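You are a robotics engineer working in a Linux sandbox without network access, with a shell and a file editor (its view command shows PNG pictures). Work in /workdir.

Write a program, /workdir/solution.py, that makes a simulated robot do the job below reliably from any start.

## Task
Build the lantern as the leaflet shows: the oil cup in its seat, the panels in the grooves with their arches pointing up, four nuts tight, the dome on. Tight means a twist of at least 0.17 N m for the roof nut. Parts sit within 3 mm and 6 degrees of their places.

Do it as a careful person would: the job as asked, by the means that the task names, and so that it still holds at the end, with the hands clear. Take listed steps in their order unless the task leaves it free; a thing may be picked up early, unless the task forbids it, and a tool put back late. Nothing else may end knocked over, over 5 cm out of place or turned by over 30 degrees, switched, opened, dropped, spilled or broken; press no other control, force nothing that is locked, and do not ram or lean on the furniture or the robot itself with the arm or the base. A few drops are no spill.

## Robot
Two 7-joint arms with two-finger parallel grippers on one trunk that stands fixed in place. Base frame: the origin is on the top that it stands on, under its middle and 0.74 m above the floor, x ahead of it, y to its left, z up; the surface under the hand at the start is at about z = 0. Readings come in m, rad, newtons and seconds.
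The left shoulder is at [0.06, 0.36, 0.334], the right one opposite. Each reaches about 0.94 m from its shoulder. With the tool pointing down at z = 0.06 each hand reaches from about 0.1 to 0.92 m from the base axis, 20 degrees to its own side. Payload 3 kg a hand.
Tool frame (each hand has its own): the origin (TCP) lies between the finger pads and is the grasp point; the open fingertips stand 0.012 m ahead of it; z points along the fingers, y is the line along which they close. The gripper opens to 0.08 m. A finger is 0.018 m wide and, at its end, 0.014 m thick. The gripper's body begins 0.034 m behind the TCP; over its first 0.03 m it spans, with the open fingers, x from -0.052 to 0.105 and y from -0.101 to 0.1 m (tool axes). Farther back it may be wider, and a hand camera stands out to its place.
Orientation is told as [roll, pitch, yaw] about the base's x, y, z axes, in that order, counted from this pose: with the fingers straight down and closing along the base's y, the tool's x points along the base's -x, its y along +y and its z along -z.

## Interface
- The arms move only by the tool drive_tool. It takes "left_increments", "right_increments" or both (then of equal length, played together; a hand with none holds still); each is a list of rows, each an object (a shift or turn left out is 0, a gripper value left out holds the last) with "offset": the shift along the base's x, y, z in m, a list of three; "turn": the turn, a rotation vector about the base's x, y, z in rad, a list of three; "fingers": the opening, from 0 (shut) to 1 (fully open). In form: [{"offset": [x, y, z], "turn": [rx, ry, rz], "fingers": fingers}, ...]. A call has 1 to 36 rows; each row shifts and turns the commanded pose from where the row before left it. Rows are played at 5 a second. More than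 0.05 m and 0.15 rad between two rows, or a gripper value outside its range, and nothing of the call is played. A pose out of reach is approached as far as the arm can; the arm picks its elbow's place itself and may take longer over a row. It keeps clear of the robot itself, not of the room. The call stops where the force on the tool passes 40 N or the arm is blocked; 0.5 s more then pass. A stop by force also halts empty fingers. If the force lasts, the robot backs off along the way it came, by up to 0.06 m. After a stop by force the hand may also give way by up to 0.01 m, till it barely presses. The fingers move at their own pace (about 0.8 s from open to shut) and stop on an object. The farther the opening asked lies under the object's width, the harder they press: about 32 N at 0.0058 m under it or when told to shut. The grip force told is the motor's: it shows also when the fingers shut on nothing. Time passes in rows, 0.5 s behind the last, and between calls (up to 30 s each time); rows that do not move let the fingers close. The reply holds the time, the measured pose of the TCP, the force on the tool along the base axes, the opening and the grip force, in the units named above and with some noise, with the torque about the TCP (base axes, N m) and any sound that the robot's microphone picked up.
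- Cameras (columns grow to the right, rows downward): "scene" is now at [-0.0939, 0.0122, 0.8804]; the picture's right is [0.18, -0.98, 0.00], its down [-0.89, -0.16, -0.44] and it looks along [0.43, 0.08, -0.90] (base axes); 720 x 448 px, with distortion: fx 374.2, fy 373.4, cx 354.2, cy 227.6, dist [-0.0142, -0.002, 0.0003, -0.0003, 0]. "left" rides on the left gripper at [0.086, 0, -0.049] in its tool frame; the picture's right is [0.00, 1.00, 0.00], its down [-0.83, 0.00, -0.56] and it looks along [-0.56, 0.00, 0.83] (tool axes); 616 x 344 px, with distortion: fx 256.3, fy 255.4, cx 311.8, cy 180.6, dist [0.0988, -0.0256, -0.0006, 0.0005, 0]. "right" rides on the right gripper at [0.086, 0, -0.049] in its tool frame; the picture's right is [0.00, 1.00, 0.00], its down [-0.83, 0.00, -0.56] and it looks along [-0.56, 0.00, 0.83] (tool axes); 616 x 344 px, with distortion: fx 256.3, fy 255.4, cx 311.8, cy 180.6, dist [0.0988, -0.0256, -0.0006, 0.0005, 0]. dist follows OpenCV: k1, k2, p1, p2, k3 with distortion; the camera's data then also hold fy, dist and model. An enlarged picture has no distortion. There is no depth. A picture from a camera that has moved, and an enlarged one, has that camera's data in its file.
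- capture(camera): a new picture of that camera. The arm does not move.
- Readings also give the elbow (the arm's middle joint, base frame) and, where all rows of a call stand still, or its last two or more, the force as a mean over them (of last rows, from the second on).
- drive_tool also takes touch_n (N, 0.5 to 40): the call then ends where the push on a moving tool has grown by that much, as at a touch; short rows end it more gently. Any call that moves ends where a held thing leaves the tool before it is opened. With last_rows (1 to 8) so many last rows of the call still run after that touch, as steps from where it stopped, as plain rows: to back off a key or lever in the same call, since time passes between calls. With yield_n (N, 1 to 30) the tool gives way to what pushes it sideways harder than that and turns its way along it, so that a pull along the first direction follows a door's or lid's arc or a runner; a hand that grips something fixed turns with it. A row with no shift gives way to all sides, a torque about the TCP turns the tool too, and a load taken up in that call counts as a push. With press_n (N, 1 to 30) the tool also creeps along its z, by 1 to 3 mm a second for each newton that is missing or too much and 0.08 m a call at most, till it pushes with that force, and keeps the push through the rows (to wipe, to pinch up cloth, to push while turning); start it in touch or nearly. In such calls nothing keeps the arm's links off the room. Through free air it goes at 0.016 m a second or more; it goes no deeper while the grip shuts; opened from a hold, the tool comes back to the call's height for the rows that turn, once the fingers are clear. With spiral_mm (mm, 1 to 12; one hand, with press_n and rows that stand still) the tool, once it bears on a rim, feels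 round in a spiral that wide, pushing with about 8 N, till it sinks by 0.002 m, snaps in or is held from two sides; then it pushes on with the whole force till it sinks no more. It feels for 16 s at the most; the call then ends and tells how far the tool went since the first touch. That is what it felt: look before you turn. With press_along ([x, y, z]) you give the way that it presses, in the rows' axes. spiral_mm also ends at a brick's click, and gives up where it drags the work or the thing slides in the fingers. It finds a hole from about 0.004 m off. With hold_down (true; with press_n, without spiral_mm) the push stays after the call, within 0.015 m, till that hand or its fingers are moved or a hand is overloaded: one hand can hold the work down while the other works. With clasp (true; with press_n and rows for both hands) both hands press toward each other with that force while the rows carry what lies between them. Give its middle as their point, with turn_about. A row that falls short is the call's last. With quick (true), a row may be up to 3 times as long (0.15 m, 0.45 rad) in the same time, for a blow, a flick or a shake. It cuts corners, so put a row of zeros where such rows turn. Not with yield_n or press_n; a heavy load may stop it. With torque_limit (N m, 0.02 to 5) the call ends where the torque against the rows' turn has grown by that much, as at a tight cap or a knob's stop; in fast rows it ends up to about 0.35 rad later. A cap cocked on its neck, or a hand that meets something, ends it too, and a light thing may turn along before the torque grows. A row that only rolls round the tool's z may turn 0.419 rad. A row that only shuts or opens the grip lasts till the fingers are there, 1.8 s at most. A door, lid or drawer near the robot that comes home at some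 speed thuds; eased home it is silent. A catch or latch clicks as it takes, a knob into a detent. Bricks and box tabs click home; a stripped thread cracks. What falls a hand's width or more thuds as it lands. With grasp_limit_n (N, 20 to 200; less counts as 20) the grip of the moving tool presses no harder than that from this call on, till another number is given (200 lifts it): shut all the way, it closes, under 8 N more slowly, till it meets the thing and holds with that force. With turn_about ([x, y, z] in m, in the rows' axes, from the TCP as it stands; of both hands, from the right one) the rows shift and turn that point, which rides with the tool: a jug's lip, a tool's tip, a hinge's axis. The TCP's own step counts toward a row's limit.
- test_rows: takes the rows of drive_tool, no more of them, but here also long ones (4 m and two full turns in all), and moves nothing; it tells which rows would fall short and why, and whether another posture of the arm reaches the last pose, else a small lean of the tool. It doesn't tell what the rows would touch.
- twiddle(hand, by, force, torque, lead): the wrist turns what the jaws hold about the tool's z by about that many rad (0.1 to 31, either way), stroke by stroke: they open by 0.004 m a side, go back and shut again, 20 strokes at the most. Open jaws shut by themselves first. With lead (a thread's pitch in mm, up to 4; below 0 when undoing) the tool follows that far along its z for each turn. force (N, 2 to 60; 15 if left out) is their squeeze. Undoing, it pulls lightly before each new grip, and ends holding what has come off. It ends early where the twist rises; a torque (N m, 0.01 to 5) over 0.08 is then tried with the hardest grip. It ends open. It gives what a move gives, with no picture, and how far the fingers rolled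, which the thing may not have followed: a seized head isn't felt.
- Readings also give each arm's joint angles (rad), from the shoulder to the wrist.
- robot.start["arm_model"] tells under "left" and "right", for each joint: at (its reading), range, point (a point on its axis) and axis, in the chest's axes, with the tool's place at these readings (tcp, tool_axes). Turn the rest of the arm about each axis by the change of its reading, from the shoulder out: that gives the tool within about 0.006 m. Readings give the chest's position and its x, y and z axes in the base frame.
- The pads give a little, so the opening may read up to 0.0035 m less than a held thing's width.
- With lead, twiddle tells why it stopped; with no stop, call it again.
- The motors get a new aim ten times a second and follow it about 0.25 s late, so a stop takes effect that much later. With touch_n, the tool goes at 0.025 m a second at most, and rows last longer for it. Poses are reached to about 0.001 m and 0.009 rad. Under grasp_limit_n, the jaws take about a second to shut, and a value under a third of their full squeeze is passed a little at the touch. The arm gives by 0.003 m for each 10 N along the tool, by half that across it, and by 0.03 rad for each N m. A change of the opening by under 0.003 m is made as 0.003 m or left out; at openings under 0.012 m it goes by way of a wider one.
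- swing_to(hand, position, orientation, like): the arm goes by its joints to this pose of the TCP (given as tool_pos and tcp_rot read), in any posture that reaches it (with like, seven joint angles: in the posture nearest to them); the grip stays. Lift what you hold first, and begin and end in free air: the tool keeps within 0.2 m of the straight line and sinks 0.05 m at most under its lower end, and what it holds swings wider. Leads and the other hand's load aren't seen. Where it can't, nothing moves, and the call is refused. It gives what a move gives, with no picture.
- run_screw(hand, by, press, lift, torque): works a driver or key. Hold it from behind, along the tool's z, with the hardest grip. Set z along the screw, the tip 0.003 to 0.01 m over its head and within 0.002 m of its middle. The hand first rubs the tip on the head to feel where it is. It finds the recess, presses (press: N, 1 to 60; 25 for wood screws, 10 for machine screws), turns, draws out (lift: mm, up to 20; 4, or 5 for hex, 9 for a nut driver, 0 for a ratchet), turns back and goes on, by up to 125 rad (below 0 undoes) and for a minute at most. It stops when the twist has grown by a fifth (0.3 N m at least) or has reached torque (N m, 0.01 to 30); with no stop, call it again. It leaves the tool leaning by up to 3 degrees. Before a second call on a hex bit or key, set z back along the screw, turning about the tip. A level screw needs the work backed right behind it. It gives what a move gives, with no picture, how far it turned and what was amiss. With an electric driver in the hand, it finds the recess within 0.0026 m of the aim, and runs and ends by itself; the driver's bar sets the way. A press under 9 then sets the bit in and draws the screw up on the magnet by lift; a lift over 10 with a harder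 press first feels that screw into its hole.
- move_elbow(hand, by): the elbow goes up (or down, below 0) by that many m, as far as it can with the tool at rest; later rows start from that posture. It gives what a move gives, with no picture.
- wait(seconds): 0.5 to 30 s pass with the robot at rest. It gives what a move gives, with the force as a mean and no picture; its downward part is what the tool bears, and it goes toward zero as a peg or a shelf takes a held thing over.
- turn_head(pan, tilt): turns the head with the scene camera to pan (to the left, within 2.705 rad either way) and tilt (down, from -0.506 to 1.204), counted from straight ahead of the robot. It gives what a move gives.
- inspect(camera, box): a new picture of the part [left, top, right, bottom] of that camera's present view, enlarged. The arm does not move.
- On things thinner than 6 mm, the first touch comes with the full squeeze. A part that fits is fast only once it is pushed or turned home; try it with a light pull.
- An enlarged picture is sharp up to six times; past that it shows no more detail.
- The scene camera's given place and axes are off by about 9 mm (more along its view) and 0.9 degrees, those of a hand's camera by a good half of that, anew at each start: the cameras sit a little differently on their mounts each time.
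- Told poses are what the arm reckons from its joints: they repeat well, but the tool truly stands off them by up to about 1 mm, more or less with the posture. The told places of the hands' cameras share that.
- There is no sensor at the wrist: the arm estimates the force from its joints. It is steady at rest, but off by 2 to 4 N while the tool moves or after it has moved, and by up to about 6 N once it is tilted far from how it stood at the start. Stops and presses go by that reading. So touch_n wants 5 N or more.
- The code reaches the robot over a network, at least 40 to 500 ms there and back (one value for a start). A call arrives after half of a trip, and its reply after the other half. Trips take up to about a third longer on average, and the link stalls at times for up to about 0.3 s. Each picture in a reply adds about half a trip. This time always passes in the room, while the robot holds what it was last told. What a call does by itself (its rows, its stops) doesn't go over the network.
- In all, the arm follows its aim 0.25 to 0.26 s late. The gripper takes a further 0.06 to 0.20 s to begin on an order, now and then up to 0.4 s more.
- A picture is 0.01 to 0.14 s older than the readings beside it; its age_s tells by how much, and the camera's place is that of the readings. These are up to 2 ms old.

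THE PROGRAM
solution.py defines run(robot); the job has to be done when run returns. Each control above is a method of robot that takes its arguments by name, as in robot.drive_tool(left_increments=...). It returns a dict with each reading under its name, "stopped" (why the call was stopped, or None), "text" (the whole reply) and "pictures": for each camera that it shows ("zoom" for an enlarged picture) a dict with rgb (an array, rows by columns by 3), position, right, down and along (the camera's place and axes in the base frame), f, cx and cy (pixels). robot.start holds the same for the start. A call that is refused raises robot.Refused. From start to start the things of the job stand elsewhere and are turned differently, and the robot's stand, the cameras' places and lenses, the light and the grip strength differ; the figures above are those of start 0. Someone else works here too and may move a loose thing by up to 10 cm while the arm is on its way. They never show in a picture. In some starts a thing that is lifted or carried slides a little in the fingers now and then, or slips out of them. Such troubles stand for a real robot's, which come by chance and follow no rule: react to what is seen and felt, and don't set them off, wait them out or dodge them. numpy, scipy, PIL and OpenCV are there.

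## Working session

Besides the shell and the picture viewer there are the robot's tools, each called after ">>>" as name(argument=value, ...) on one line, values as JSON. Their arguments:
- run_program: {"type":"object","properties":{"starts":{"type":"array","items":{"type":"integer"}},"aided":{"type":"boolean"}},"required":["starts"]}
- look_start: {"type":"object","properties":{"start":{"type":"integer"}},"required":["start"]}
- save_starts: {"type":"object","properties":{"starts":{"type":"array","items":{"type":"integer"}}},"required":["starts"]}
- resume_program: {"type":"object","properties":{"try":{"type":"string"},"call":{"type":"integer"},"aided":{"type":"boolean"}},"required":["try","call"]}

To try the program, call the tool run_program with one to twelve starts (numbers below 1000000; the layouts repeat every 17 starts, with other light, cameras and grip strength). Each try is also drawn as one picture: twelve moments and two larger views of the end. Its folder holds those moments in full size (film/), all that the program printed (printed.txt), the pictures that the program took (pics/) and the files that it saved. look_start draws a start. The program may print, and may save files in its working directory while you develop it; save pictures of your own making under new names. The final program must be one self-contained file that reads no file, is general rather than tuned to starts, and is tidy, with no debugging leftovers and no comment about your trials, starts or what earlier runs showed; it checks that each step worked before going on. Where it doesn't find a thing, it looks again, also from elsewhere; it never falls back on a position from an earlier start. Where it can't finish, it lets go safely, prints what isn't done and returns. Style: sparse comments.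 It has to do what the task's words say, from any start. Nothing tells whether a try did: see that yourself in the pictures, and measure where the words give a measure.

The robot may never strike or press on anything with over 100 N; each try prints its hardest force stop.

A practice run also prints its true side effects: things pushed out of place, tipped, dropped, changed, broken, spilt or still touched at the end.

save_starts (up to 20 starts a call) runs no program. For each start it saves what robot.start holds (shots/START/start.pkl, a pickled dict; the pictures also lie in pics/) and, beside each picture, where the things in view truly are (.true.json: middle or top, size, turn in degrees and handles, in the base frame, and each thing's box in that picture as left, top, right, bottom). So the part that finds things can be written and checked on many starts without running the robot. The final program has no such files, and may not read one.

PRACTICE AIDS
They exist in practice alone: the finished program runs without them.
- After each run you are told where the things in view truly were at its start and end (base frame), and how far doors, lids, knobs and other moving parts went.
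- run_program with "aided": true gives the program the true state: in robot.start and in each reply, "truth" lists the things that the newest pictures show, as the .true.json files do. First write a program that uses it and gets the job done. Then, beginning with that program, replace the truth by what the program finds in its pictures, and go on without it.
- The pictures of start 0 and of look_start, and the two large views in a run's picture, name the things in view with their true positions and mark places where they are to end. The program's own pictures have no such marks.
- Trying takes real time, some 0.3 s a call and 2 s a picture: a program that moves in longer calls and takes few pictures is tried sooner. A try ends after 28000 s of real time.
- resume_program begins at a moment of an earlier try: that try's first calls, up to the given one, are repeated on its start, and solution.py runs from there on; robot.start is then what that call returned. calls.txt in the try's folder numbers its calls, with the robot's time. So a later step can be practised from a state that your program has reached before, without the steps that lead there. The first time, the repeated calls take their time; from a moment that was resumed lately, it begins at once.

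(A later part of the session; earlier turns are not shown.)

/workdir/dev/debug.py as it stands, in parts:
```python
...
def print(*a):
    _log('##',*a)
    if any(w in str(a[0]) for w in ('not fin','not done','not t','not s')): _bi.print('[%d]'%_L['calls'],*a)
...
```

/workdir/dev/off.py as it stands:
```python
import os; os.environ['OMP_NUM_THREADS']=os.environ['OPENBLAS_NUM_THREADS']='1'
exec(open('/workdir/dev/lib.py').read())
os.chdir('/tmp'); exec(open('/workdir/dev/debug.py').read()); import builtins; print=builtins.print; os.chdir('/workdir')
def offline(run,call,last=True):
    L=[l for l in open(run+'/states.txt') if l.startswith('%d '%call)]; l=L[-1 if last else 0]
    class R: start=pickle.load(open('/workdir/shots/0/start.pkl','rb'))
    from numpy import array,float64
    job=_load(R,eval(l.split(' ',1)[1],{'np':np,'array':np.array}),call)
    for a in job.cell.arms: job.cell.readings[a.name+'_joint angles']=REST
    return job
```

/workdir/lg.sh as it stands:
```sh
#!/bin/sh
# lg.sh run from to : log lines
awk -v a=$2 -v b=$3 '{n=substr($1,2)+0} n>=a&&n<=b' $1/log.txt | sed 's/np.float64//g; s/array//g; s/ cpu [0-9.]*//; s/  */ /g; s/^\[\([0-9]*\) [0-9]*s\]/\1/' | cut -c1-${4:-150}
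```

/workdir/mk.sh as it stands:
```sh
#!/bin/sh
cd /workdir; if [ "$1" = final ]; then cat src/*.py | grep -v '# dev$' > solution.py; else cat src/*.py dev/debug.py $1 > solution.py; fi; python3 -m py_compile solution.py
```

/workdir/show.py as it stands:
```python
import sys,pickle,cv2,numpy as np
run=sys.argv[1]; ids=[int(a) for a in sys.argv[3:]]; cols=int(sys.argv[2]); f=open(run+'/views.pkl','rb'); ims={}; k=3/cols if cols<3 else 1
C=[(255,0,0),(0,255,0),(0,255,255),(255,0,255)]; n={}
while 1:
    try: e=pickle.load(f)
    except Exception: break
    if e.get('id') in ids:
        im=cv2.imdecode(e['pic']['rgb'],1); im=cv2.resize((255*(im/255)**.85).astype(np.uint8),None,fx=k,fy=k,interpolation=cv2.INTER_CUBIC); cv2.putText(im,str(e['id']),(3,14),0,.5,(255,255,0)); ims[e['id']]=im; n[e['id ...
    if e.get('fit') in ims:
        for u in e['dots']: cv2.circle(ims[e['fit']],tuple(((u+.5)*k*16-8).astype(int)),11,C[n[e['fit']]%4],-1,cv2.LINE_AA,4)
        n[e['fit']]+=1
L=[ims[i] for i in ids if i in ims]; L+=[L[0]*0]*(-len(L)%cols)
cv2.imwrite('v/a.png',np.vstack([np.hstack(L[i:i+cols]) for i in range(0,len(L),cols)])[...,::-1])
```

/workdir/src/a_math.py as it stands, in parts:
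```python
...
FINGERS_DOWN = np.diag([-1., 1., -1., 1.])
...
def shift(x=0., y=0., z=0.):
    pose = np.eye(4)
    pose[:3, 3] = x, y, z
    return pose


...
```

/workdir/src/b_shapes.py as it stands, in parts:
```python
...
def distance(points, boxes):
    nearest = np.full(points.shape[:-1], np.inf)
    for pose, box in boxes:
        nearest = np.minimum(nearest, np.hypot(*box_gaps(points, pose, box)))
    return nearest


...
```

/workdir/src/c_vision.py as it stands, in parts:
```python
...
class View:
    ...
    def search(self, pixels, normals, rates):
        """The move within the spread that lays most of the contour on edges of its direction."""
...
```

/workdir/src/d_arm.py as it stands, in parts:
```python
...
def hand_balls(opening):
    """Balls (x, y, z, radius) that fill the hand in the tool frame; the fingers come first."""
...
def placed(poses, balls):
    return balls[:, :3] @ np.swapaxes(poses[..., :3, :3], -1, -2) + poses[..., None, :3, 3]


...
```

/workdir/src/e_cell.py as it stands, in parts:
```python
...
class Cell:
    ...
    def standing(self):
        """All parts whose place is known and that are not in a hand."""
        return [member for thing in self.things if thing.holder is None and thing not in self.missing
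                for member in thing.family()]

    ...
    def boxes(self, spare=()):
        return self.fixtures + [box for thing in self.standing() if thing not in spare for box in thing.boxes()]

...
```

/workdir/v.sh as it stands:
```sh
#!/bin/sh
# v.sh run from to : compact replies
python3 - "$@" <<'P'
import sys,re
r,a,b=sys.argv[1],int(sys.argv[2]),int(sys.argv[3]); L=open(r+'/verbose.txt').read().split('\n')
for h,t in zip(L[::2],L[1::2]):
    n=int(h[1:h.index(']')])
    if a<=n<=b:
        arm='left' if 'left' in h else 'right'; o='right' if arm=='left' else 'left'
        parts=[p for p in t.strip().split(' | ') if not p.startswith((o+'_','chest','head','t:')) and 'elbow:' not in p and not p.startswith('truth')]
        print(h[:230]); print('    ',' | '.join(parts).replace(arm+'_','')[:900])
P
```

View /workdir/v/a.png

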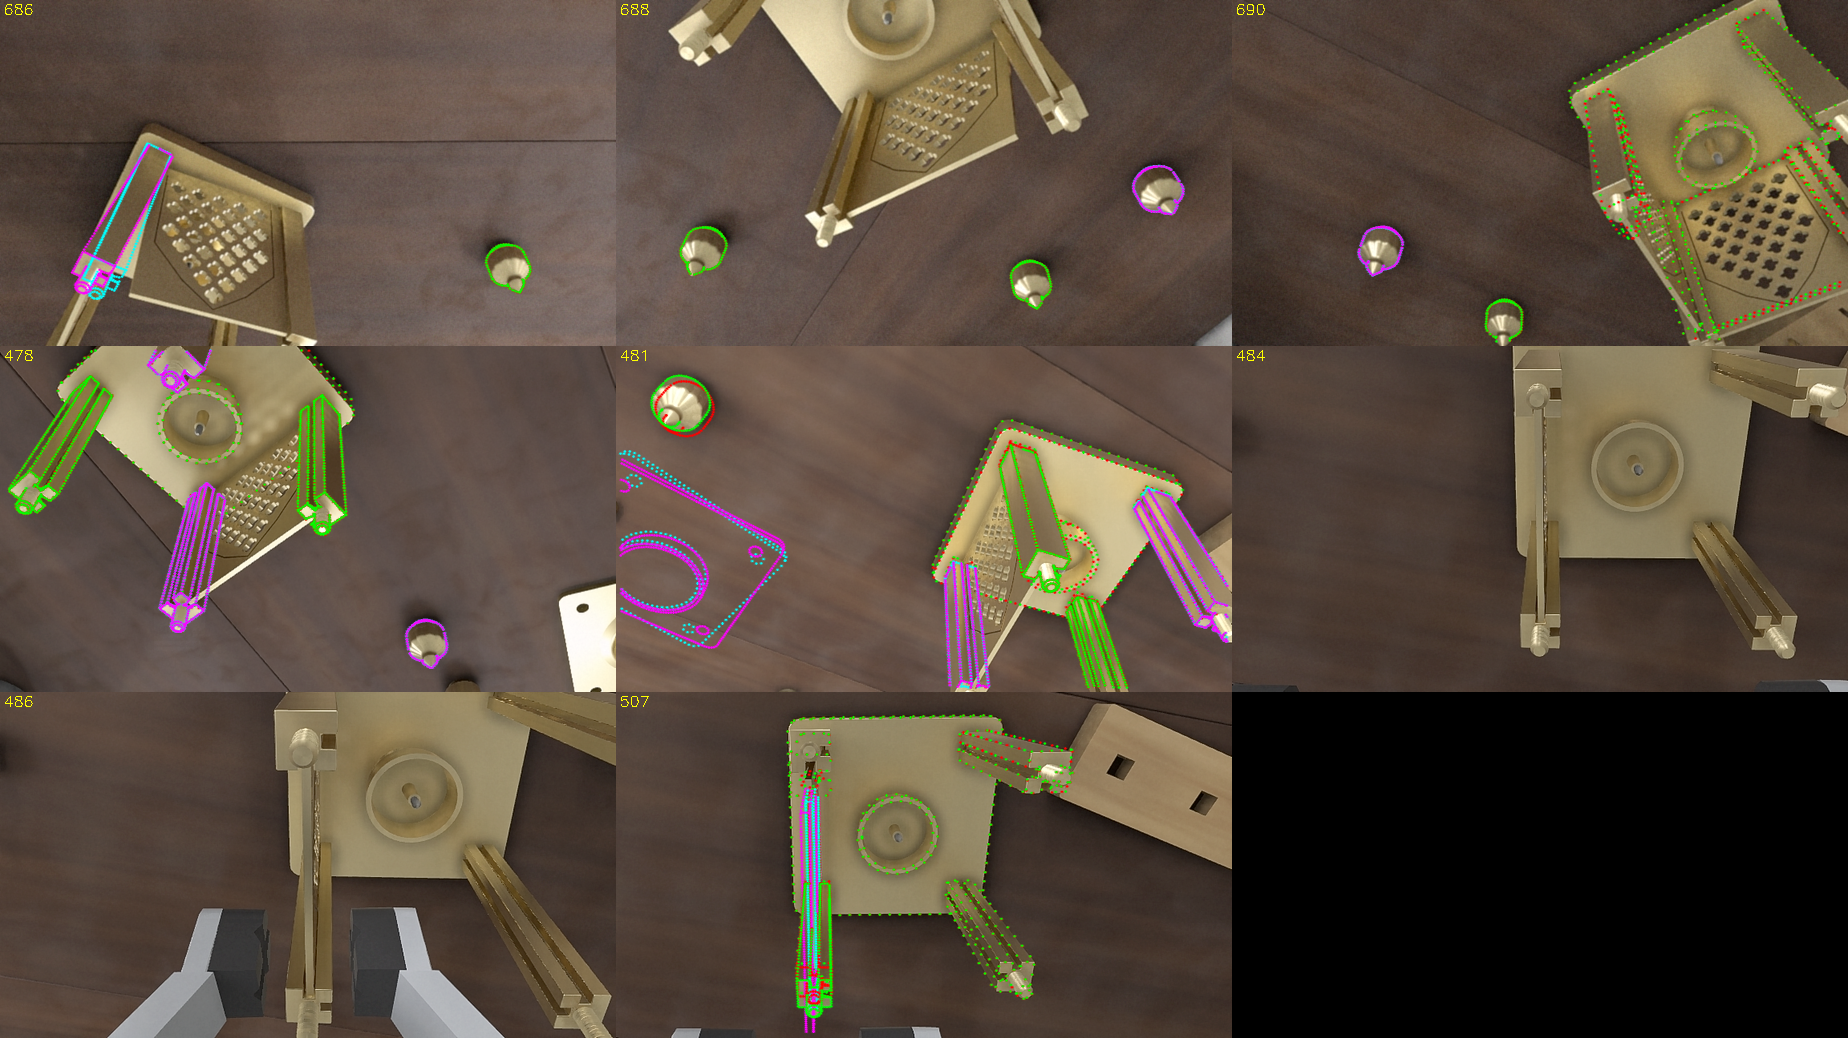

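```bash
cd /workdir; cat > /tmp/t.py <<'E'
import re,glob
from collections import Counter
n=0; C=Counter(); 
for f in sorted(glob.glob('runs/*/log.txt')):
    s=open(f).read()
    if 'FAULT' in s or 'map_room' not in s or s.count('insert')<10: continue
    n+=1; last=None
    for l in s.split('\n'):
        m=re.search(r'\] (take|insert \w+|set_down \w+|screw \w+) (\w+)',l)
        if m: last=(m[2],m[1].split()[0])
        if 'STOP' in l and ('left the' in l or 'slip' in l): C[last]+=1
        if 'doubt_posts' in l: C['doubt',f[5:16]]+=1
print(n,C)
E
python3 /tmp/t.py; ./lg.sh runs/052_start102 780 802 130 | grep -v -e merit | tail -8;  ./lg.sh runs/052_start102 913 917 130 | grep -v -e merit | tail -8; ./v.sh runs/052_start102 798 802 | cut -c1-180;  ./v.sh runs/052_start102 916 917 | cut -c1-180; ./v.sh runs/052_start105 843 845 | cut -c1-180
```

```text
47 Counter({('nut', 'take'): 22, ('nut', 'set_down'): 10, ('panel', 'take'): 4, ('cup', 'take'): 2, ('nut', 'insert'): 1, ('post', 'insert'): 1, ('dome', 'take'): 1})
795 fit v795 nut 0.66 mv [ 1.3 -1.2 0. ] [0. 0. 0.] err [ 0.3 -0.9 -0.3] 0.0 tilt 0.0/0
795 fit v795 nut 0.65 mv [ 1.3 -1.2 0. ] [0. 0. 0.] err [ 0.3 -0.9 -0.3] 0.0 tilt 0.0/0
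797 fit v797 nut 0.53 mv [0.2 0. 0. ] [0. 0. 0.] err [ 0.5 -0.9 -0.3] 0.0 tilt 0.0/0
797 fit v797 nut 0.53 mv [0.2 0.1 0. ] [0. 0. 0.] err [ 0.5 -0.9 -0.3] 0.0 tilt 0.0/0
797 take nut 
802 STOP drive_tool stopped in row 4 (left hand): the force on the tool passed its limit at 40 N (the readings are from after the 
802 ## trouble: stopped in row 4 (left hand): the force on the tool passed its limit at 40 N (the readings are from after the stop
802 recover nut
913 lay_down nut 
913 choose ('nut', 4.52, 'right', ([ 1.04, 0.46, 0.06, 2.19, -1.44, 0.75, -0.71]), 'pinch 1 tilt 45')
913 approach nut 
916 fit v916 nut 0.68 mv [ 1.1 -0.4 2.6] [-0. -0. 0.3] err [ 1.7 -0.6 2. ] 0.0 tilt 123.0/123
916 fit v916 nut 0.67 mv [ 1.2 -0.4 2.6] [-0. -0. 0.4] err [ 1.7 -0.6 2. ] 0.0 tilt 123.0/123
917 STOP drive_tool stopped in row 1 (right hand): the force on the tool passed its limit at 40 N (the readings are from after the
917 ## trouble: stopped in row 1 (right hand): the force on the tool passed its limit at 40 N (the readings are from after the sto
917 recover nut
[798] drive_tool {'left_increments': '1 rows sum [ -0.19  -0.6  -12.55] [0.32 0.08 0.33] []'} 
     tool_pos: [0.361, -0.1381, 0.0434] | tcp_rot: [-0.002, -0.002, 2.365] | contact_force: [-0.6, 0.3, 1.3] | wrist_torque: [-0.06, -0.23, 0.15] | opening: 0.0396 | grasp_force: 0
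[799] drive_tool {'left_increments': '7 rows sum [  0.51   0.2  -26.9 ] [-0.16 -0.   -0.19] []', 'touch_n': 7} 
     tool_pos: [0.362, -0.1384, 0.0169] | tcp_rot: [-0.002, -0.002, 2.365] | contact_force: [0.0, 1.3, 2.4] | wrist_torque: [-0.25, -0.11, 0.1] | opening: 0.0396 | grasp_force: 0.1
[800] drive_tool {'left_increments': '1 rows sum [0 0 0] [0. 0. 0.] [0.0]'} 
     tool_pos: [0.3619, -0.1384, 0.017] | tcp_rot: [-0.002, -0.002, 2.365] | contact_force: [0.1, 1.2, 2.4] | mean force: [-0.08, 1.29, 2.44] | wrist_torque: [-0.26, -0.08, 0.1] | 
[801] drive_tool {'left_increments': '2 rows sum [0. 0. 4.] [0. 0. 0.] []'} 
     tool_pos: [0.3617, -0.1381, 0.0212] | tcp_rot: [-0.002, -0.002, 2.365] | contact_force: [-0.6, 0.1, 0.2] | wrist_torque: [-0.12, -0.08, -0.1] | opening: 0.0241 | grasp_force: 
[802] drive_tool {'left_increments': '4 rows sum [ 0.  0. 16.] [0. 0. 0.] []'} 
     tool_pos: [0.3628, -0.1404, 0.046] | tcp_rot: [0.0, 0.005, 2.365] | contact_force: [0.0, 1.3, 0.1] | wrist_torque: [-0.17, -0.19, -0.05] | opening: 0.0 | grasp_force: 34.7 | j
[917] drive_tool {'right_increments': '1 rows sum [  0.75  -0.48 -38.23] [-0.02 -0.19  0.3 ] [0.475]'} 
     tool_pos: [0.3756, 0.1084, 0.0761] | tcp_rot: [-0.023, 0.784, 3.048] | contact_force: [-1.2, -1.3, 1.1] | wrist_torque: [0.11, 0.05, 0.3] | opening: 0.0602 | grasp_force: 0.1 
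[843] drive_tool {'right_increments': '4 rows sum [ -0.34   0.19 -14.78] [-0.15  0.2  -0.25] []', 'touch_n': 10} 
     tool_pos: [0.3133, 0.007, 0.2039] | tcp_rot: [0.0, 0.204, 0.632] | contact_force: [-1.4, 0.8, -2.6] | wrist_torque: [-0.04, 0.03, -0.03] | opening: 0.0147 | grasp_force: 35.9 
[844] drive_tool {'right_increments': '4 rows sum [0 0 0] [0. 0. 0.] [0.23375]'} 
     tool_pos: [0.3133, 0.0069, 0.2039] | tcp_rot: [0.0, 0.204, 0.632] | contact_force: [-1.3, 0.6, -0.6] | mean force: [-1.31, 0.7, -0.92] | wrist_torque: [0.05, 0.03, 0.01] | ope
[845] drive_tool {'right_increments': '1 rows sum [0 0 0] [0. 0. 0.] [0]'} 
     tool_pos: [0.3136, 0.007, 0.207] | tcp_rot: [0.0, 0.206, 0.632] | contact_force: [-0.8, 0.2, 0.7] | mean force: [-1.1, 0.43, 2.8] | wrist_torque: [0.0, -0.01, 0.03] | opening:
```

```bash
cd /workdir; cat > /tmp/t.py <<'E'
exec(open('/workdir/dev/off.py').read())
job=offline('runs/052_start102',913); c=job.cell
P=shift(0.3756, 0.1084, 0.0761); P[:3,:3]=Rotation.from_euler('xyz',[-0.023, 0.784, 3.048]).as_matrix(); P=P@FINGERS_DOWN
for dz in (0,-.008,-.016):
  for o in (.038,.06,.08):
    h=hand_balls(o); s=placed(shift(z=dz)@P,h)
    r=[((distance(s,t.boxes())-h[:,3]).min(),t.kind,(distance(s,t.boxes())-h[:,3]).argmin()) for t in c.standing()]
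    print(dz,o,[(round(a*1000,1),b,int(k)) for a,b,k in sorted(r)[:3]])
E
python3 /tmp/t.py; python3 show.py runs/052_start102 2 916 913
```

```text
0 0.038 [(np.float64(4.2), 'roof', 8), (np.float64(13.3), 'post', 8), (np.float64(20.6), 'panel', 8)]
0 0.06 [(np.float64(4.2), 'roof', 8), (np.float64(13.3), 'post', 8), (np.float64(16.9), 'panel', 1)]
0 0.08 [(np.float64(4.2), 'roof', 8), (np.float64(11.6), 'panel', 1), (np.float64(13.3), 'post', 8)]
-0.008 0.038 [(np.float64(3.2), 'roof', 8), (np.float64(11.8), 'post', 8), (np.float64(19.2), 'panel', 8)]
-0.008 0.06 [(np.float64(3.2), 'roof', 8), (np.float64(11.8), 'post', 8), (np.float64(17.0), 'panel', 1)]
-0.008 0.08 [(np.float64(3.2), 'roof', 8), (np.float64(11.6), 'panel', 1), (np.float64(11.8), 'post', 8)]
-0.016 0.038 [(np.float64(4.0), 'roof', 8), (np.float64(11.7), 'post', 8), (np.float64(19.1), 'panel', 8)]
-0.016 0.06 [(np.float64(4.0), 'roof', 8), (np.float64(11.7), 'post', 8), (np.float64(17.0), 'panel', 1)]
-0.016 0.08 [(np.float64(4.0), 'roof', 8), (np.float64(11.6), 'panel', 1), (np.float64(11.7), 'post', 8)]
```

View /workdir/v/a.png

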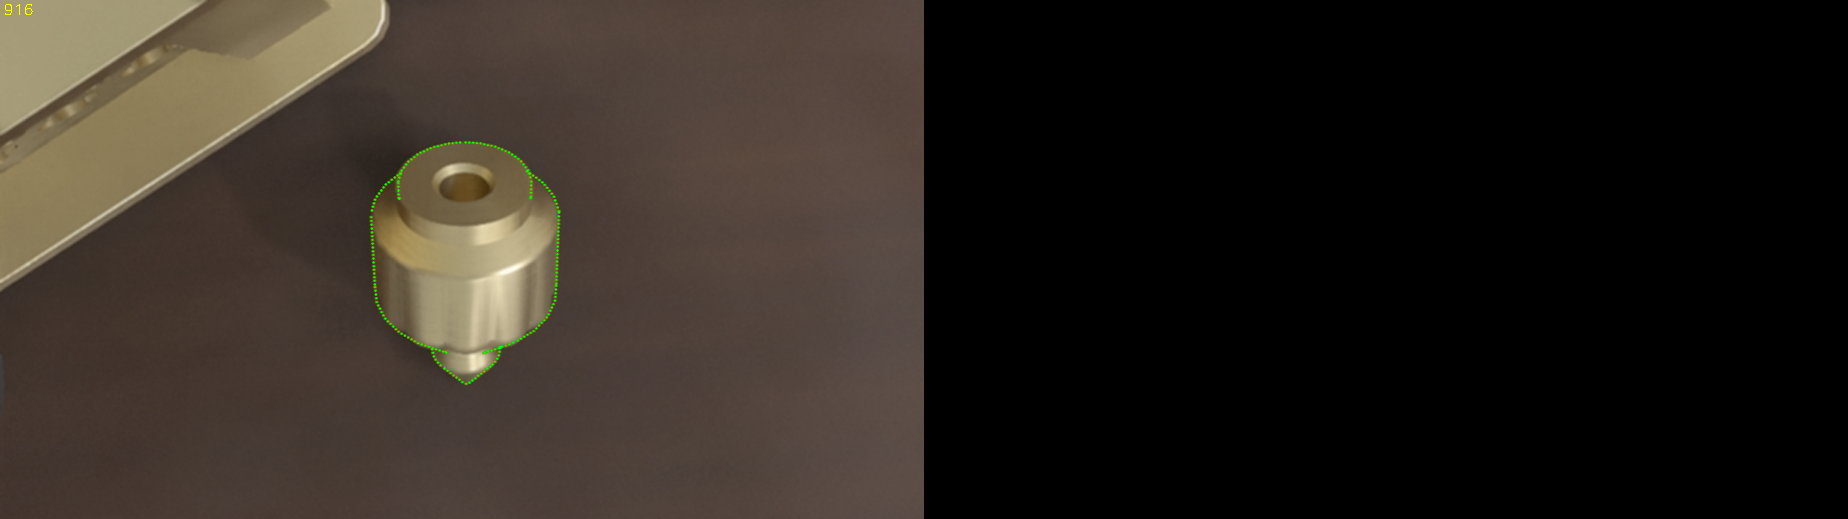

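```bash
cd /workdir && ./mk.sh && wc -l src/*.py && cat src/g_job.py
```

```text
    69 src/a_math.py
   218 src/b_shapes.py
   400 src/c_vision.py
   304 src/d_arm.py
   159 src/e_cell.py
   412 src/f_job.py
   525 src/g_job.py
  2087 total


# ---------------------------------------------------------------- the job

EASY = 2.5
# How high over its seat a part first meets the lantern.
ENTRY = {'cup': 0.005, 'post': 0.011, 'panel': 0.092, 'roof': 0.012, 'nut': 0.009, 'dome': 0.007}
# How far over its seat it may be let go.
HOME = {'cup': 0.003, 'post': 0.005, 'panel': 0.02, 'roof': 0.005, 'nut': 0.0076, 'dome': 0.004}


class Job(Handler):
    def __init__(self, robot):
        super().__init__(robot)
        self.racks = [Thing('post rack'), Thing('panel rack')]
        self.parts = [Thing('cup'), *self.racks[0].load, *self.racks[1].load, Thing('roof'),
                      *[Thing('nut') for _ in range(4)], Thing('dome')]
        self.done, self.slack, self.leaning, self.panels_checked = set(), set(), set(), False

    def mounted(self, kind):
        return [part for part in self.base.load if part.kind == kind]

    def settled(self, part):
        doubted = part in self.slack | self.leaning or part.kind == 'post' and part in self.unsure
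        if doubted or part.holder is not self.base:
            return False
        ways, angles = gap(part.place, np.array(PLACES[part.kind]))
        return np.any(np.all(np.abs(ways) < [0.007, 0.007, 0.003], 1) & (norm(angles, axis=1) < 0.5))

    # ------------------------------------------------------------ making ready

    def rehearse(self, site, rated, ignored=()):
        """Thinks the build through with the base at a site; tells the sum of the costs that rated gives the parts."""
        saved, missing = [(thing, thing.holder, thing.place) for thing in [self.base, *self.parts]], self.cell.missing
        self.cell.missing = [*missing, *ignored]
        self.base.attach(None, site)
        total = 0.
        for part in self.parts:
            if part.holder is not self.base and np.isfinite(total):
                places, *goal = self.vacancies(part)
                plan = rated(part, *goal)
                total += plan.cost
                part.attach(self.base, places[plan.seat])
        for thing, holder, place in saved:
            thing.attach(holder, place)
        self.cell.missing = missing
        return total

    def effort(self, part, seats, sweep):
        """What a part costs at its best seat; a loose one could be moved first, so its own place doesn't count."""
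        pinch = MOUNTING[part.kind][0]
        if part.holder in self.racks:
            return self.choose(part, MOUNTING[part.kind][:-1], seats, sweep)
        grasps = pinch.poses[::24 if part.kind in ROUND else 1]
        costs = np.min([self.placings(arm, part, pinch, grasps, seats, sweep)[0] for arm in self.cell.arms], (0, 1))
        return Plan(costs.min(), costs.argmin())

    def pull(self, way):
        """The cheapest plan to pull the base this way by its ring, and the loose parts that lie in its track."""
        base, loose, best = self.base, self.loose(), Plan()
        track = placed(np.array([shift(*way * part) @ base.pose for part in np.linspace(0, 1, 15)]), filling(base))
        room = distance(track, self.cell.boxes([base, *loose]) + self.cell.columns).min(1)
        tools = shift(*base.pose[:3, 3]) @ spin(z=heading(way) + np.pi / 2) @ RING.poses
        paths = np.stack([shift(*way * part + [0, 0, up * RING.hover]) @ tools
                          for part, up in ((1, 1), (1, 0), (0.5, 0), (0, 0), (0, 1))], 1)
        for arm in self.cell.arms if room.min() > min(room[0] - 0.002, 0.02) else ():
            costs, postures = arm.rate(paths, RING.opening, [base, *loose])
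            costs += 1.2 * tilt_of(tools)
            if costs.min() < best.cost:
                best = Plan(costs.min(), 0, arm, RING, inv(base.pose) @ tools[costs.argmin()], postures[costs.argmin()])
        return best, [part for part in loose if distance(track, part.boxes()).min() < 0.02
                      or best.arm and distance(placed(paths[:, 1:4], hand_balls(0.04)), part.boxes()).min() < 0.02]

    def site_base(self):
        """Pulls the base toward the middle of the table if there is no room to work where it stands."""
        base, options = self.base, []
        if np.isfinite(self.rehearse(base.pose, self.effort, self.loose())):
            return
        inward = heading(MIDDLE - base.pose[:2, 3])
        for length, angle in product((0.07, 0.13, 0.2, 0.28), (-60, -30, 0, 30, 60)):
            way = length * spin(z=inward + angle * DEG)[:3, 0]
            plan, blockers = self.pull(way)
            if plan.arm and (length < 0.2 or len(options) < 3):
                cost = self.rehearse(shift(*way) @ base.pose, self.effort, self.loose())
                print('site', way, cost, plan.cost, len(blockers))  # dev
                if np.isfinite(cost):
                    options.append((cost + plan.cost + 3 * len(blockers) + 10 * length, way, plan, blockers))
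        for _, way, plan, blockers in sorted(options, key=lambda option: option[0]):
            self.reserved = [(shift(*way * part) @ base.pose, LANTERN) for part in np.linspace(0, 1, 6)]
            if all(self.make_room(part) for part in blockers):
                self.drag(plan, way)
                break
        self.reserved = []

    def drag(self, plan, way):
        arm, base = plan.arm, self.base
        self.approach(base, plan)
        self.reach(base, plan)
        arm.grip(RING.width)
        arm.go(shift(*way) @ arm.pose, step=0.008)
        arm.pinch = RING
        self.release(arm, base, None, shift(*way) @ base.pose)
        self.locate(arm, arm.look(cloud([base]), 0.02), base, 0.014)

    def prepare(self, part):
        """Stands a nut up, and moves a part that the lantern would hem in; False if no hand gets at it yet."""
        def rated(other, *goal):
            return self.choose(part, MOUNTING[part.kind], *goal) if other is part else Plan(0)

        return upright(part) and self.rehearse(self.base.pose, rated) < EASY or self.make_room(part) and upright(part)

    def make_ready(self):
        self.persist(self.site_base)
        waiting = [part for part in self.loose() if part.kind != 'cup']
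        for _ in range(3):
            waiting = [part for part in waiting if not self.persist(self.prepare, part)]

    # ------------------------------------------------------------ mounting

    def guides(self, part, place):
        """The mounted parts that a part goes into or onto."""
        if part.kind in ('nut', 'dome'):
            return self.mounted('roof')
        posts = sorted(self.mounted('post'), key=lambda post: norm((post.place - place)[:2, 3]))
        return posts[:{'panel': 2, 'roof': 4}.get(part.kind, 0)]

    def seat(self, part, place):
        """Where a part belongs, going by its guides."""
        pose, guides = self.base.pose @ place, self.guides(part, place)
        if part.kind == 'panel':
            a, b = (min(apply(post.pose, GROOVE_TOPS), key=lambda top: norm(top - pose[:3, 3])) for post in guides)
            return shift(*(a + b)[:2] / 2, pose[2, 3]) @ spin(z=heading((b - a) * np.sign((b - a) @ pose[:3, 0])))
        if part.kind == 'roof':
            pose[:2, 3] = np.mean([(post.pose @ shift(z=0.115))[:2, 3] for post in guides], 0)
        elif guides:
            roof = guides[0]
            pose = roof.pose @ inv(min(PLACES['roof'], key=lambda ideal: norm(ideal - roof.place))) @ place
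        return pose

    def sight(self, arm, part, place):
        """Measures the held part and its seat, first in a wide picture, then in a close one."""
        view = arm.look(cloud(self.base.family() + [part]))
        self.measure_held(arm, view, part)
        self.locate(arm, view, self.base, 0.006)
        seat, points = self.seat(part, place), cloud([part])
        points = points[points[:, 2] < points[:, 2].min() + 0.05]
        view = arm.look(np.vstack([points, seat[:3, 3] + [0, 0, ENTRY[part.kind]]]), 0.025)
        self.measure_held(arm, view, part, SLIDES[:1])
        if not self.mounted('roof'):
            view.fit(self.base, seat, [0.002, 0.002, 0, 0, 0, 0.005], self.cell.known())
        if part.kind != 'roof':
            for guide in self.guides(part, place):
                self.refine(view, guide)

    def twist(self, arm, nut, angle, **options):
        arm.drive([{'turn': [0, 0, angle / 12]}] * 12, turn_about=gap(arm.pose, nut.pose)[0].tolist(), **options)

    def feel(self, arm):
        arm.drive([{}] * 3, press_n=8, press_along=[0, 0, -1], spiral_mm=4)

    def insert(self, arm, part, place):
        """Lowers the held part into its seat, or starts a nut on its stud; on a rim it feels for the way in."""
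        short = arm.pinch.short
        entry = ENTRY[part.kind] - short

        def aim(height):
            return shift(z=short + height) @ self.seat(part, place) @ inv(part.place)

        def left():
            return gap(aim(0), arm.pose)[0][2]

        view = arm.look(cloud(self.base.family() + [part]))
        self.measure_held(arm, view, part)
        self.locate(arm, view, self.base, 0.012)
        arm.go(aim(entry + 0.03), step=0.03)
        for _ in range(3):
            arm.go(aim(entry + 0.012), step=0.004, touch=10)
            self.sight(arm, part, place)
            for height in (0.008, 0.005, 0.002):
                if arm.go(aim(entry + height), touch=10):
                    break
            if part.kind == 'nut':
                arm.go(aim(0.004), step=0.002, touch=6)
                self.twist(arm, part, -2 * STROKE, press_n=5, press_along=[0, 0, -1])
            elif part.kind == 'panel':
                if arm.go(aim(entry - 0.008), step=0.002, touch=6):
                    self.feel(arm)
                if 0 < left() < entry - 0.004:
                    arm.go(aim(0), step=0.005, touch=8)
            elif arm.go(aim(-0.004), step=0.002, touch=6) and left() > HOME[part.kind] - 0.0005:
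                print(part.kind, 'left', (gap(aim(0), arm.pose)[0] / MM).round(1), arm.reading('contact_force'))  # dev
                self.feel(arm)
                print(part.kind, 'felt', (gap(aim(0), arm.pose)[0] / MM).round(1), arm.reading('contact_force'))  # dev
            print(part.kind, 'left', (gap(aim(0), arm.pose)[0] / MM).round(1), arm.reading('contact_force'))  # dev
            self.check_hold(arm, part)
            if left() < HOME[part.kind]:
                return
            if part.kind == 'nut':
                self.twist(arm, part, 2 * STROKE)
            if not self.withdraw(arm, entry + 0.012 - left()):
                return
        if part.kind == 'roof':
            self.doubt_posts()
        raise Trouble(f'the {part.kind} does not go into its place')

    def withdraw(self, arm, height):
        """Lifts a hand; False if what it holds is fast."""
        arm.rise(0.002)
        return not arm.rise(max(height - 0.002, 0.002), step=0.003, touch=12)

    def screw(self, arm, nut, place):
        """Runs a nut that has just been started down in quick strokes, then twists it till the wrist feels it tight."""
        end = shift(*nut.pose[:2, 3], place[2, 3] + 0.0195) @ spin(z=heading(-arm.pose[:3, 0])) @ FINGERS_DOWN
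        forth = [{'fingers': 0}] + [{'turn': [0, 0, -STROKE / 2]}] * 4
        back = [{'fingers': 0.39}] + [{'turn': [0, 0, STROKE / 2]}] * 4
        started = nut.holder is arm
        arm.grip(0.031)
        nut.attach(self.base, place)
        self.slack.add(nut)
        arm.go(end)
        for _ in range(6 * started):
            if arm.drive((back + forth) * 3) or arm.opening < 0.02:
                break
        # A weak grip slips before the higher twist is reached.
        if self.tighten(arm, end, 0.19, 24) and (self.tighten(arm, end, 0.27, 3) or self.tighten(arm, end, 0.19, 2)):
            self.slack.remove(nut)

    def tighten(self, arm, end, torque, rounds):
        for _ in range(rounds):
            arm.grip(0.031)
            arm.go(end @ spin(z=-2 * STROKE))
            reply = self.cell.call('twiddle', hand=arm.name, by=2 * STROKE, lead=1, torque=torque, force=40)
            stopped = reply['stopped']
            print('twiddle', stopped)  # dev
            if stopped and ('twist' in stopped or 'nothing' in stopped):
                return 'twist' in stopped
        return False

    def corner_plan(self, part, pinch):
        """The cheapest plan to reach down to a mounted post or nut with room to turn the hand both ways."""
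        seats, plans = [(part.pose @ yaw, 0) for yaw in turns(24)], []
        for arm in self.cell.arms:
            costs, postures = self.placings(arm, part, pinch, pinch.poses[:1], seats, STROKE)
            plans.append(Plan(costs.min(), 0, arm, pinch, pinch.poses[costs.argmin()], postures[0, costs.argmin()]))
        plan = min(plans, key=lambda plan: plan.cost)
        if np.isinf(plan.cost):
            raise Trouble(f'no hand reaches the {part.kind} on the lantern')
        return plan

    def return_to(self, nut):
        """Brings an open hand down round a nut that is on its stud, and tells which hand that is."""
        plan = self.corner_plan(nut, MOUNTING['nut'][0])
        self.approach(nut, plan)
        self.reach(nut, plan)
        plan.arm.pinch = plan.pinch
        plan.arm.go(plan.arm.pose @ spin(z=STROKE))
        return plan.arm

    def plumb(self, post):
        """The pose of a mounted post if it stood straight."""
        places = [place @ turn for place in PLACES['post'] for turn in SPINS['post']]
        return self.base.pose @ min(places, key=lambda place: norm(place - post.place))

    def leans(self, view, post):
        """Whether a post is seen to lean so far that it will not right itself."""
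        before, seat, supports = post.pose, self.plumb(post), []
        for play in (0.015, 0.1):
            post.move(seat)
            supports.append(view.fit(post, seat, [0.001, 0.001, 0, play, play, 0.07], self.cell.known()))
        far = post.pose[2, 2] < np.cos(2 * DEG)
        post.move(before)
        return far and supports[1] > max(supports[0] + 0.1, 0.55)

    def check_posts(self, views):
        if not self.mounted('roof') and any(self.leans(*pair) for pair in product(views, self.mounted('post'))):
            self.doubt_posts()

    def doubt_posts(self):
        self.leaning = set(self.mounted('post'))
        self.done -= self.leaning
        self.panels_checked = False

    def straighten(self, post):
        """Sets a mounted post upright by closing the fingers on its stud from two sides."""
        post.move(self.plumb(post))
        plan = self.corner_plan(post, BY_STUD)
        arm = plan.arm
        self.hover(post, plan)
        self.reach(post, plan)
        for angle in (-45, 45, -45):
            arm.go(post.pose @ plan.grasp @ spin(z=angle * DEG))
            arm.grip(0)
            caught = abs(arm.opening - BY_STUD.width) < 0.002
            arm.grip(BY_STUD.opening)
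        arm.rise(0.06, step=0.02)
        if not caught:
            raise Trouble('the fingers did not close well on the stud')
        self.leaning.remove(post)

    def check_panels(self):
        """Looks at the panels from several sides while they can still be put right."""
        supports = {panel: [] for panel in self.mounted('panel')}
        for view in self.cell.look_round(self.base.pose[:3, 3]):
            view.fit(self.base, self.base.pose, [0.006, 0.006, 0, 0, 0, 0.07], self.cell.known())
            for panel in supports:
                before = panel.pose
                if abs(apply(inv(before), view.pose[:3, 3])[1]) > 0.03:
                    supports[panel].append(self.refine(view, panel))
                    panel.move(before)
        print('panels', [np.round(s, 2) for s in supports.values()])  # dev
        self.panels_checked = True
        for panel in supports:
            if max(supports[panel], default=1) < 0.6:
                self.done.remove(panel)
                self.mislay(panel)

    def verify(self, arm, part):
        """Looks whether a part that was let go sits in its place, or has stuck on its way down."""
        view = arm.look(cloud(self.base.family()), 0.015)
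        self.locate(arm, view, self.base, 0.012)
        seat = part.pose
        tried = [(self.refine(view, part), part.pose)]
        for height in np.arange(0.007, 0.01 + arm.pinch.short, 0.008):
            part.move(shift(z=height) @ seat)
            tried.append((view.fit(part, seat, [0.0003, 0.0003, 0.004, 0, 0, 0], self.cell.known()) - 0.1, part.pose))
        support, pose = max(tried, key=lambda entry: entry[0])
        part.move(pose)
        self.check_posts([view])
        if support < (0.55 if part.kind == 'panel' else 0.3):
            self.lose(part, f'the {part.kind} is not seen in its place')

    def mount(self, part):
        """One step toward having a part in its place."""
        places, seats, sweep = self.vacancies(part)
        self.panels_checked &= part.kind != 'panel'
        if part.kind == 'nut' and part.holder is self.base:
            arm, place = self.return_to(part), min(places, key=lambda place: norm((place - part.place)[:3, 3]))
        else:
            if not self.hand_of(part):
                plan = self.choose(part, MOUNTING[part.kind], seats, sweep)
                if not plan.arm:
                    return self.free(part)
                self.approach(part, plan)
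                if self.settled(part):
                    return
                self.take(part, plan)
            arm = part.holder
            place = places[self.carry(arm, part, seats, sweep)]
            self.insert(arm, part, place @ spin(z=sweep))
        if part.kind == 'nut':
            self.screw(arm, part, place)
        self.release(arm, part, self.base, inv(self.base.pose) @ self.seat(part, place))
        self.verify(arm, part)

    def free(self, part):
        """Moves a part that no hand can mount from where it is, or else what is in its way."""
        if not (self.make_room(part) or self.clear_round(part) or not part.holder and self.rake(part)):
            raise Trouble(f'no hand can bring the {part.kind} to its place')

    # ------------------------------------------------------------ putting things right

    def berths(self, part):
        """Holders and places that a part may have come to sit in."""
        berths = [(rack, slot) for rack in self.racks if RACKED[rack.kind][0] == part.kind
                  for slot in vacant(RACKED[rack.kind][1], rack, part)]
        if all(other.holder is self.base or other.kind == part.kind for other in self.parts[:self.parts.index(part)]):
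            places = {(*place[:2, 3].round(3),): place for place in self.vacancies(part)[0]}
            berths += [(self.base, place) for place in places.values()]
        return berths

    def review(self, views):
        """Corrects the places of the things that these views show, in case they were knocked."""
        for thing, view in product(self.cell.standing(), views):
            if thing.holder is None and view.shows(view.project(cloud(thing.family()))).mean() > 0.7:
                before, turn = thing.pose, 0.15 * (not upright(thing) or thing.kind not in ROUND)
                still = view.fit(thing, before, [0.001, 0.001, 0, 0, 0, 0], self.cell.known())
                axes = shift(*cloud([thing]).mean(0))
                if view.fit(thing, axes, [0.014, 0.014, 0, 0, 0, turn], self.cell.known()) < max(still + 0.1, 0.4):
                    thing.move(before)

    def dock(self, part):
        """Gives a part to the holder that it is seen to sit in; False if there is none."""
        flips = MARKS[part.kind][1] if part.kind in MARKS else [SAME]
        for (holder, place), flip in product(self.berths(part), flips):
            seat, racked = holder.pose @ place, holder in self.racks
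            poses = [part.pose @ flip @ turn for turn in SPINS[part.kind]]
            pose = max(poses, key=lambda pose: pose[:3, 0] @ seat[:3, 0])
            way, turn = gap(seat, pose)
            proud = np.clip(way[2], 0, 0.007) * (part.kind == 'nut')
            if norm(way - [0, 0, proud]) < (0.005 if racked else 0.003) and norm(turn) < (0.33 if racked else 0.14):
                self.cell.things.remove(part)
                part.attach(holder, inv(holder.pose) @ pose if racked else shift(z=proud) @ place)
                if part.kind == 'nut':
                    self.slack.add(part)
                # The jolt that has tipped one post in its rack may have tipped them all.
                if part.kind == 'post' and racked and norm(turn[:2]) > 0.08:
                    for other in set(holder.load) - self.unsure:
                        self.mislay(other)
                return True
        return False

    def seek(self, part):
        """Finds a part that has fallen or has been moved."""
        cell, best = self.cell, (0.45, None, None)
        for spot in cell.clues(part):
            views = cell.look_round(spot)
            if not views:
                continue
            self.review(views)
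            self.check_posts(views)
            search = Search(views, part, cell.known())
            seats = [holder.pose @ place for holder, place in self.berths(part)]
            seats = [seat for seat in seats if norm(seat[:2, 3] - spot[:2]) < 0.1]
            poses = [(shift(z=up) @ seat, 0.001, 1.3) for seat in seats for up in (0, 0.006)[:1 + (part.kind == 'nut')]]
            poses += [(search.likeliest(seat @ LEANS), 0.002, 1.2) for seat in seats if part.kind in MARKS]
            twins = [apply(other.pose, search.middle) for other in cell.known() if other.kind == part.kind]
            for pose, play, trust in poses + [(pose, 0.002, 1) for pose in search.candidates(spot, cell.boxes())]:
                merit = trust * search.merit(pose, play)
                if merit > best[0] and all(norm(apply(part.pose, search.middle) - twin) > 0.012 for twin in twins):
                    best = merit, part.pose, search
            if best[0] > 0.65:
                break
        _, pose, search = best
        if search is None:
            raise Trouble(f'the {part.kind} is nowhere to be seen')
        part.move(pose)
        points = apply(pose, search.points + search.middle)
        sunk = height(points, cell.boxes()) - points[:, 2]
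        cell.missing.remove(part)
        if not self.dock(part):
            if part.kind in MARKS:
                turn_right_way(search.views, part, cell.known())
            rest = resting(part)
            part.move(shift(z=sunk[sunk < 0.006].max(initial=0)) @ part.pose if rest is None else rest)

    def lift_clear(self, arm):
        """Raises a hand with its part, or without it if that is gone or fast."""
        low = arm.pose[2, 3] < 0.2
        for thing in list(arm.load):
            arm.grip(0)
            if arm.opening < 0.001 or low and not self.withdraw(arm, 0.02):
                self.mislay(thing)
        if not arm.load and arm.reading('grasp_force') > 5:
            arm.grip(arm.opening + 0.008)
        if low:
            arm.rise(min(0.1, 0.22 - arm.pose[2, 3]), step=0.02)
        if not arm.load:
            arm.grip(0.08)

    def recover(self, keep):
        """Lifts the hands clear, puts down what they should not keep, and finds what is missing."""
        cell = self.cell
        for arm in cell.arms:
            self.lift_clear(arm)
            arm.patience -= 1
            for thing in list(arm.load):
                if thing is not keep or arm.patience < 0 or not self.holds(arm):
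                    self.put_away(arm, thing)
        if not set(cell.missing) <= set(self.parts):
            cell.find()
        while cell.missing:
            if cell.missing[0] not in self.parts:
                raise Trouble(f'the {cell.missing[0].kind} is nowhere to be seen')
            self.seek(cell.missing[0])

    def persist(self, action, *arguments):
        """Tries an action till it meets no trouble, putting things right in between."""
        for attempt in range(12):
            try:
                if attempt or self.cell.missing:
                    self.recover(self.due() if action == self.advance else None)
                return action(*arguments)
            except Trouble as trouble:
                print('trouble:', trouble)
        raise Trouble('too many troubles in one step')

    def due(self):
        """The first part, in the leaflet's order, that is not done."""
        return next((part for part in self.parts if part not in self.done), None)

    def advance(self):
        part = self.due()
        if self.settled(part):
            self.done.add(part)
        elif part in self.leaning and part.holder is self.base:
            self.straighten(part)
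        elif part.kind == 'roof' and not self.panels_checked:
            self.check_panels()
        else:
            self.mount(part)

    def build(self):
        steps = dict.fromkeys(self.parts, 0)
        while self.due():
            steps[self.due()] += 1
            if steps[self.due()] > 14:
                raise Trouble(f'the {self.due().kind} could not be mounted')
            self.persist(self.advance)

    def leave(self):
        """Puts down what the hands hold and takes them away."""
        self.cell.missing = []
        for arm in self.cell.arms:
            try:
                self.lift_clear(arm)
                for thing in list(arm.load):
                    self.put_away(arm, thing)
                arm.park()
            except Trouble as trouble:
                print(f'the {arm.name} hand stays where it is:', trouble)


def run(robot):
    job = Job(robot)
    try:
        job.cell.survey([job.base, *job.racks, *[part for part in job.parts if not part.holder]])
        job.make_ready()
        job.build()
    except Trouble as trouble:
        print('not finished:', trouble)
    job.leave()
    for part in job.parts:
        if not job.settled(part):
            loose = part.kind == 'nut' and part.holder is job.base
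            print(f'not done: a {part.kind} is not', 'tight' if loose else 'in its place')
```

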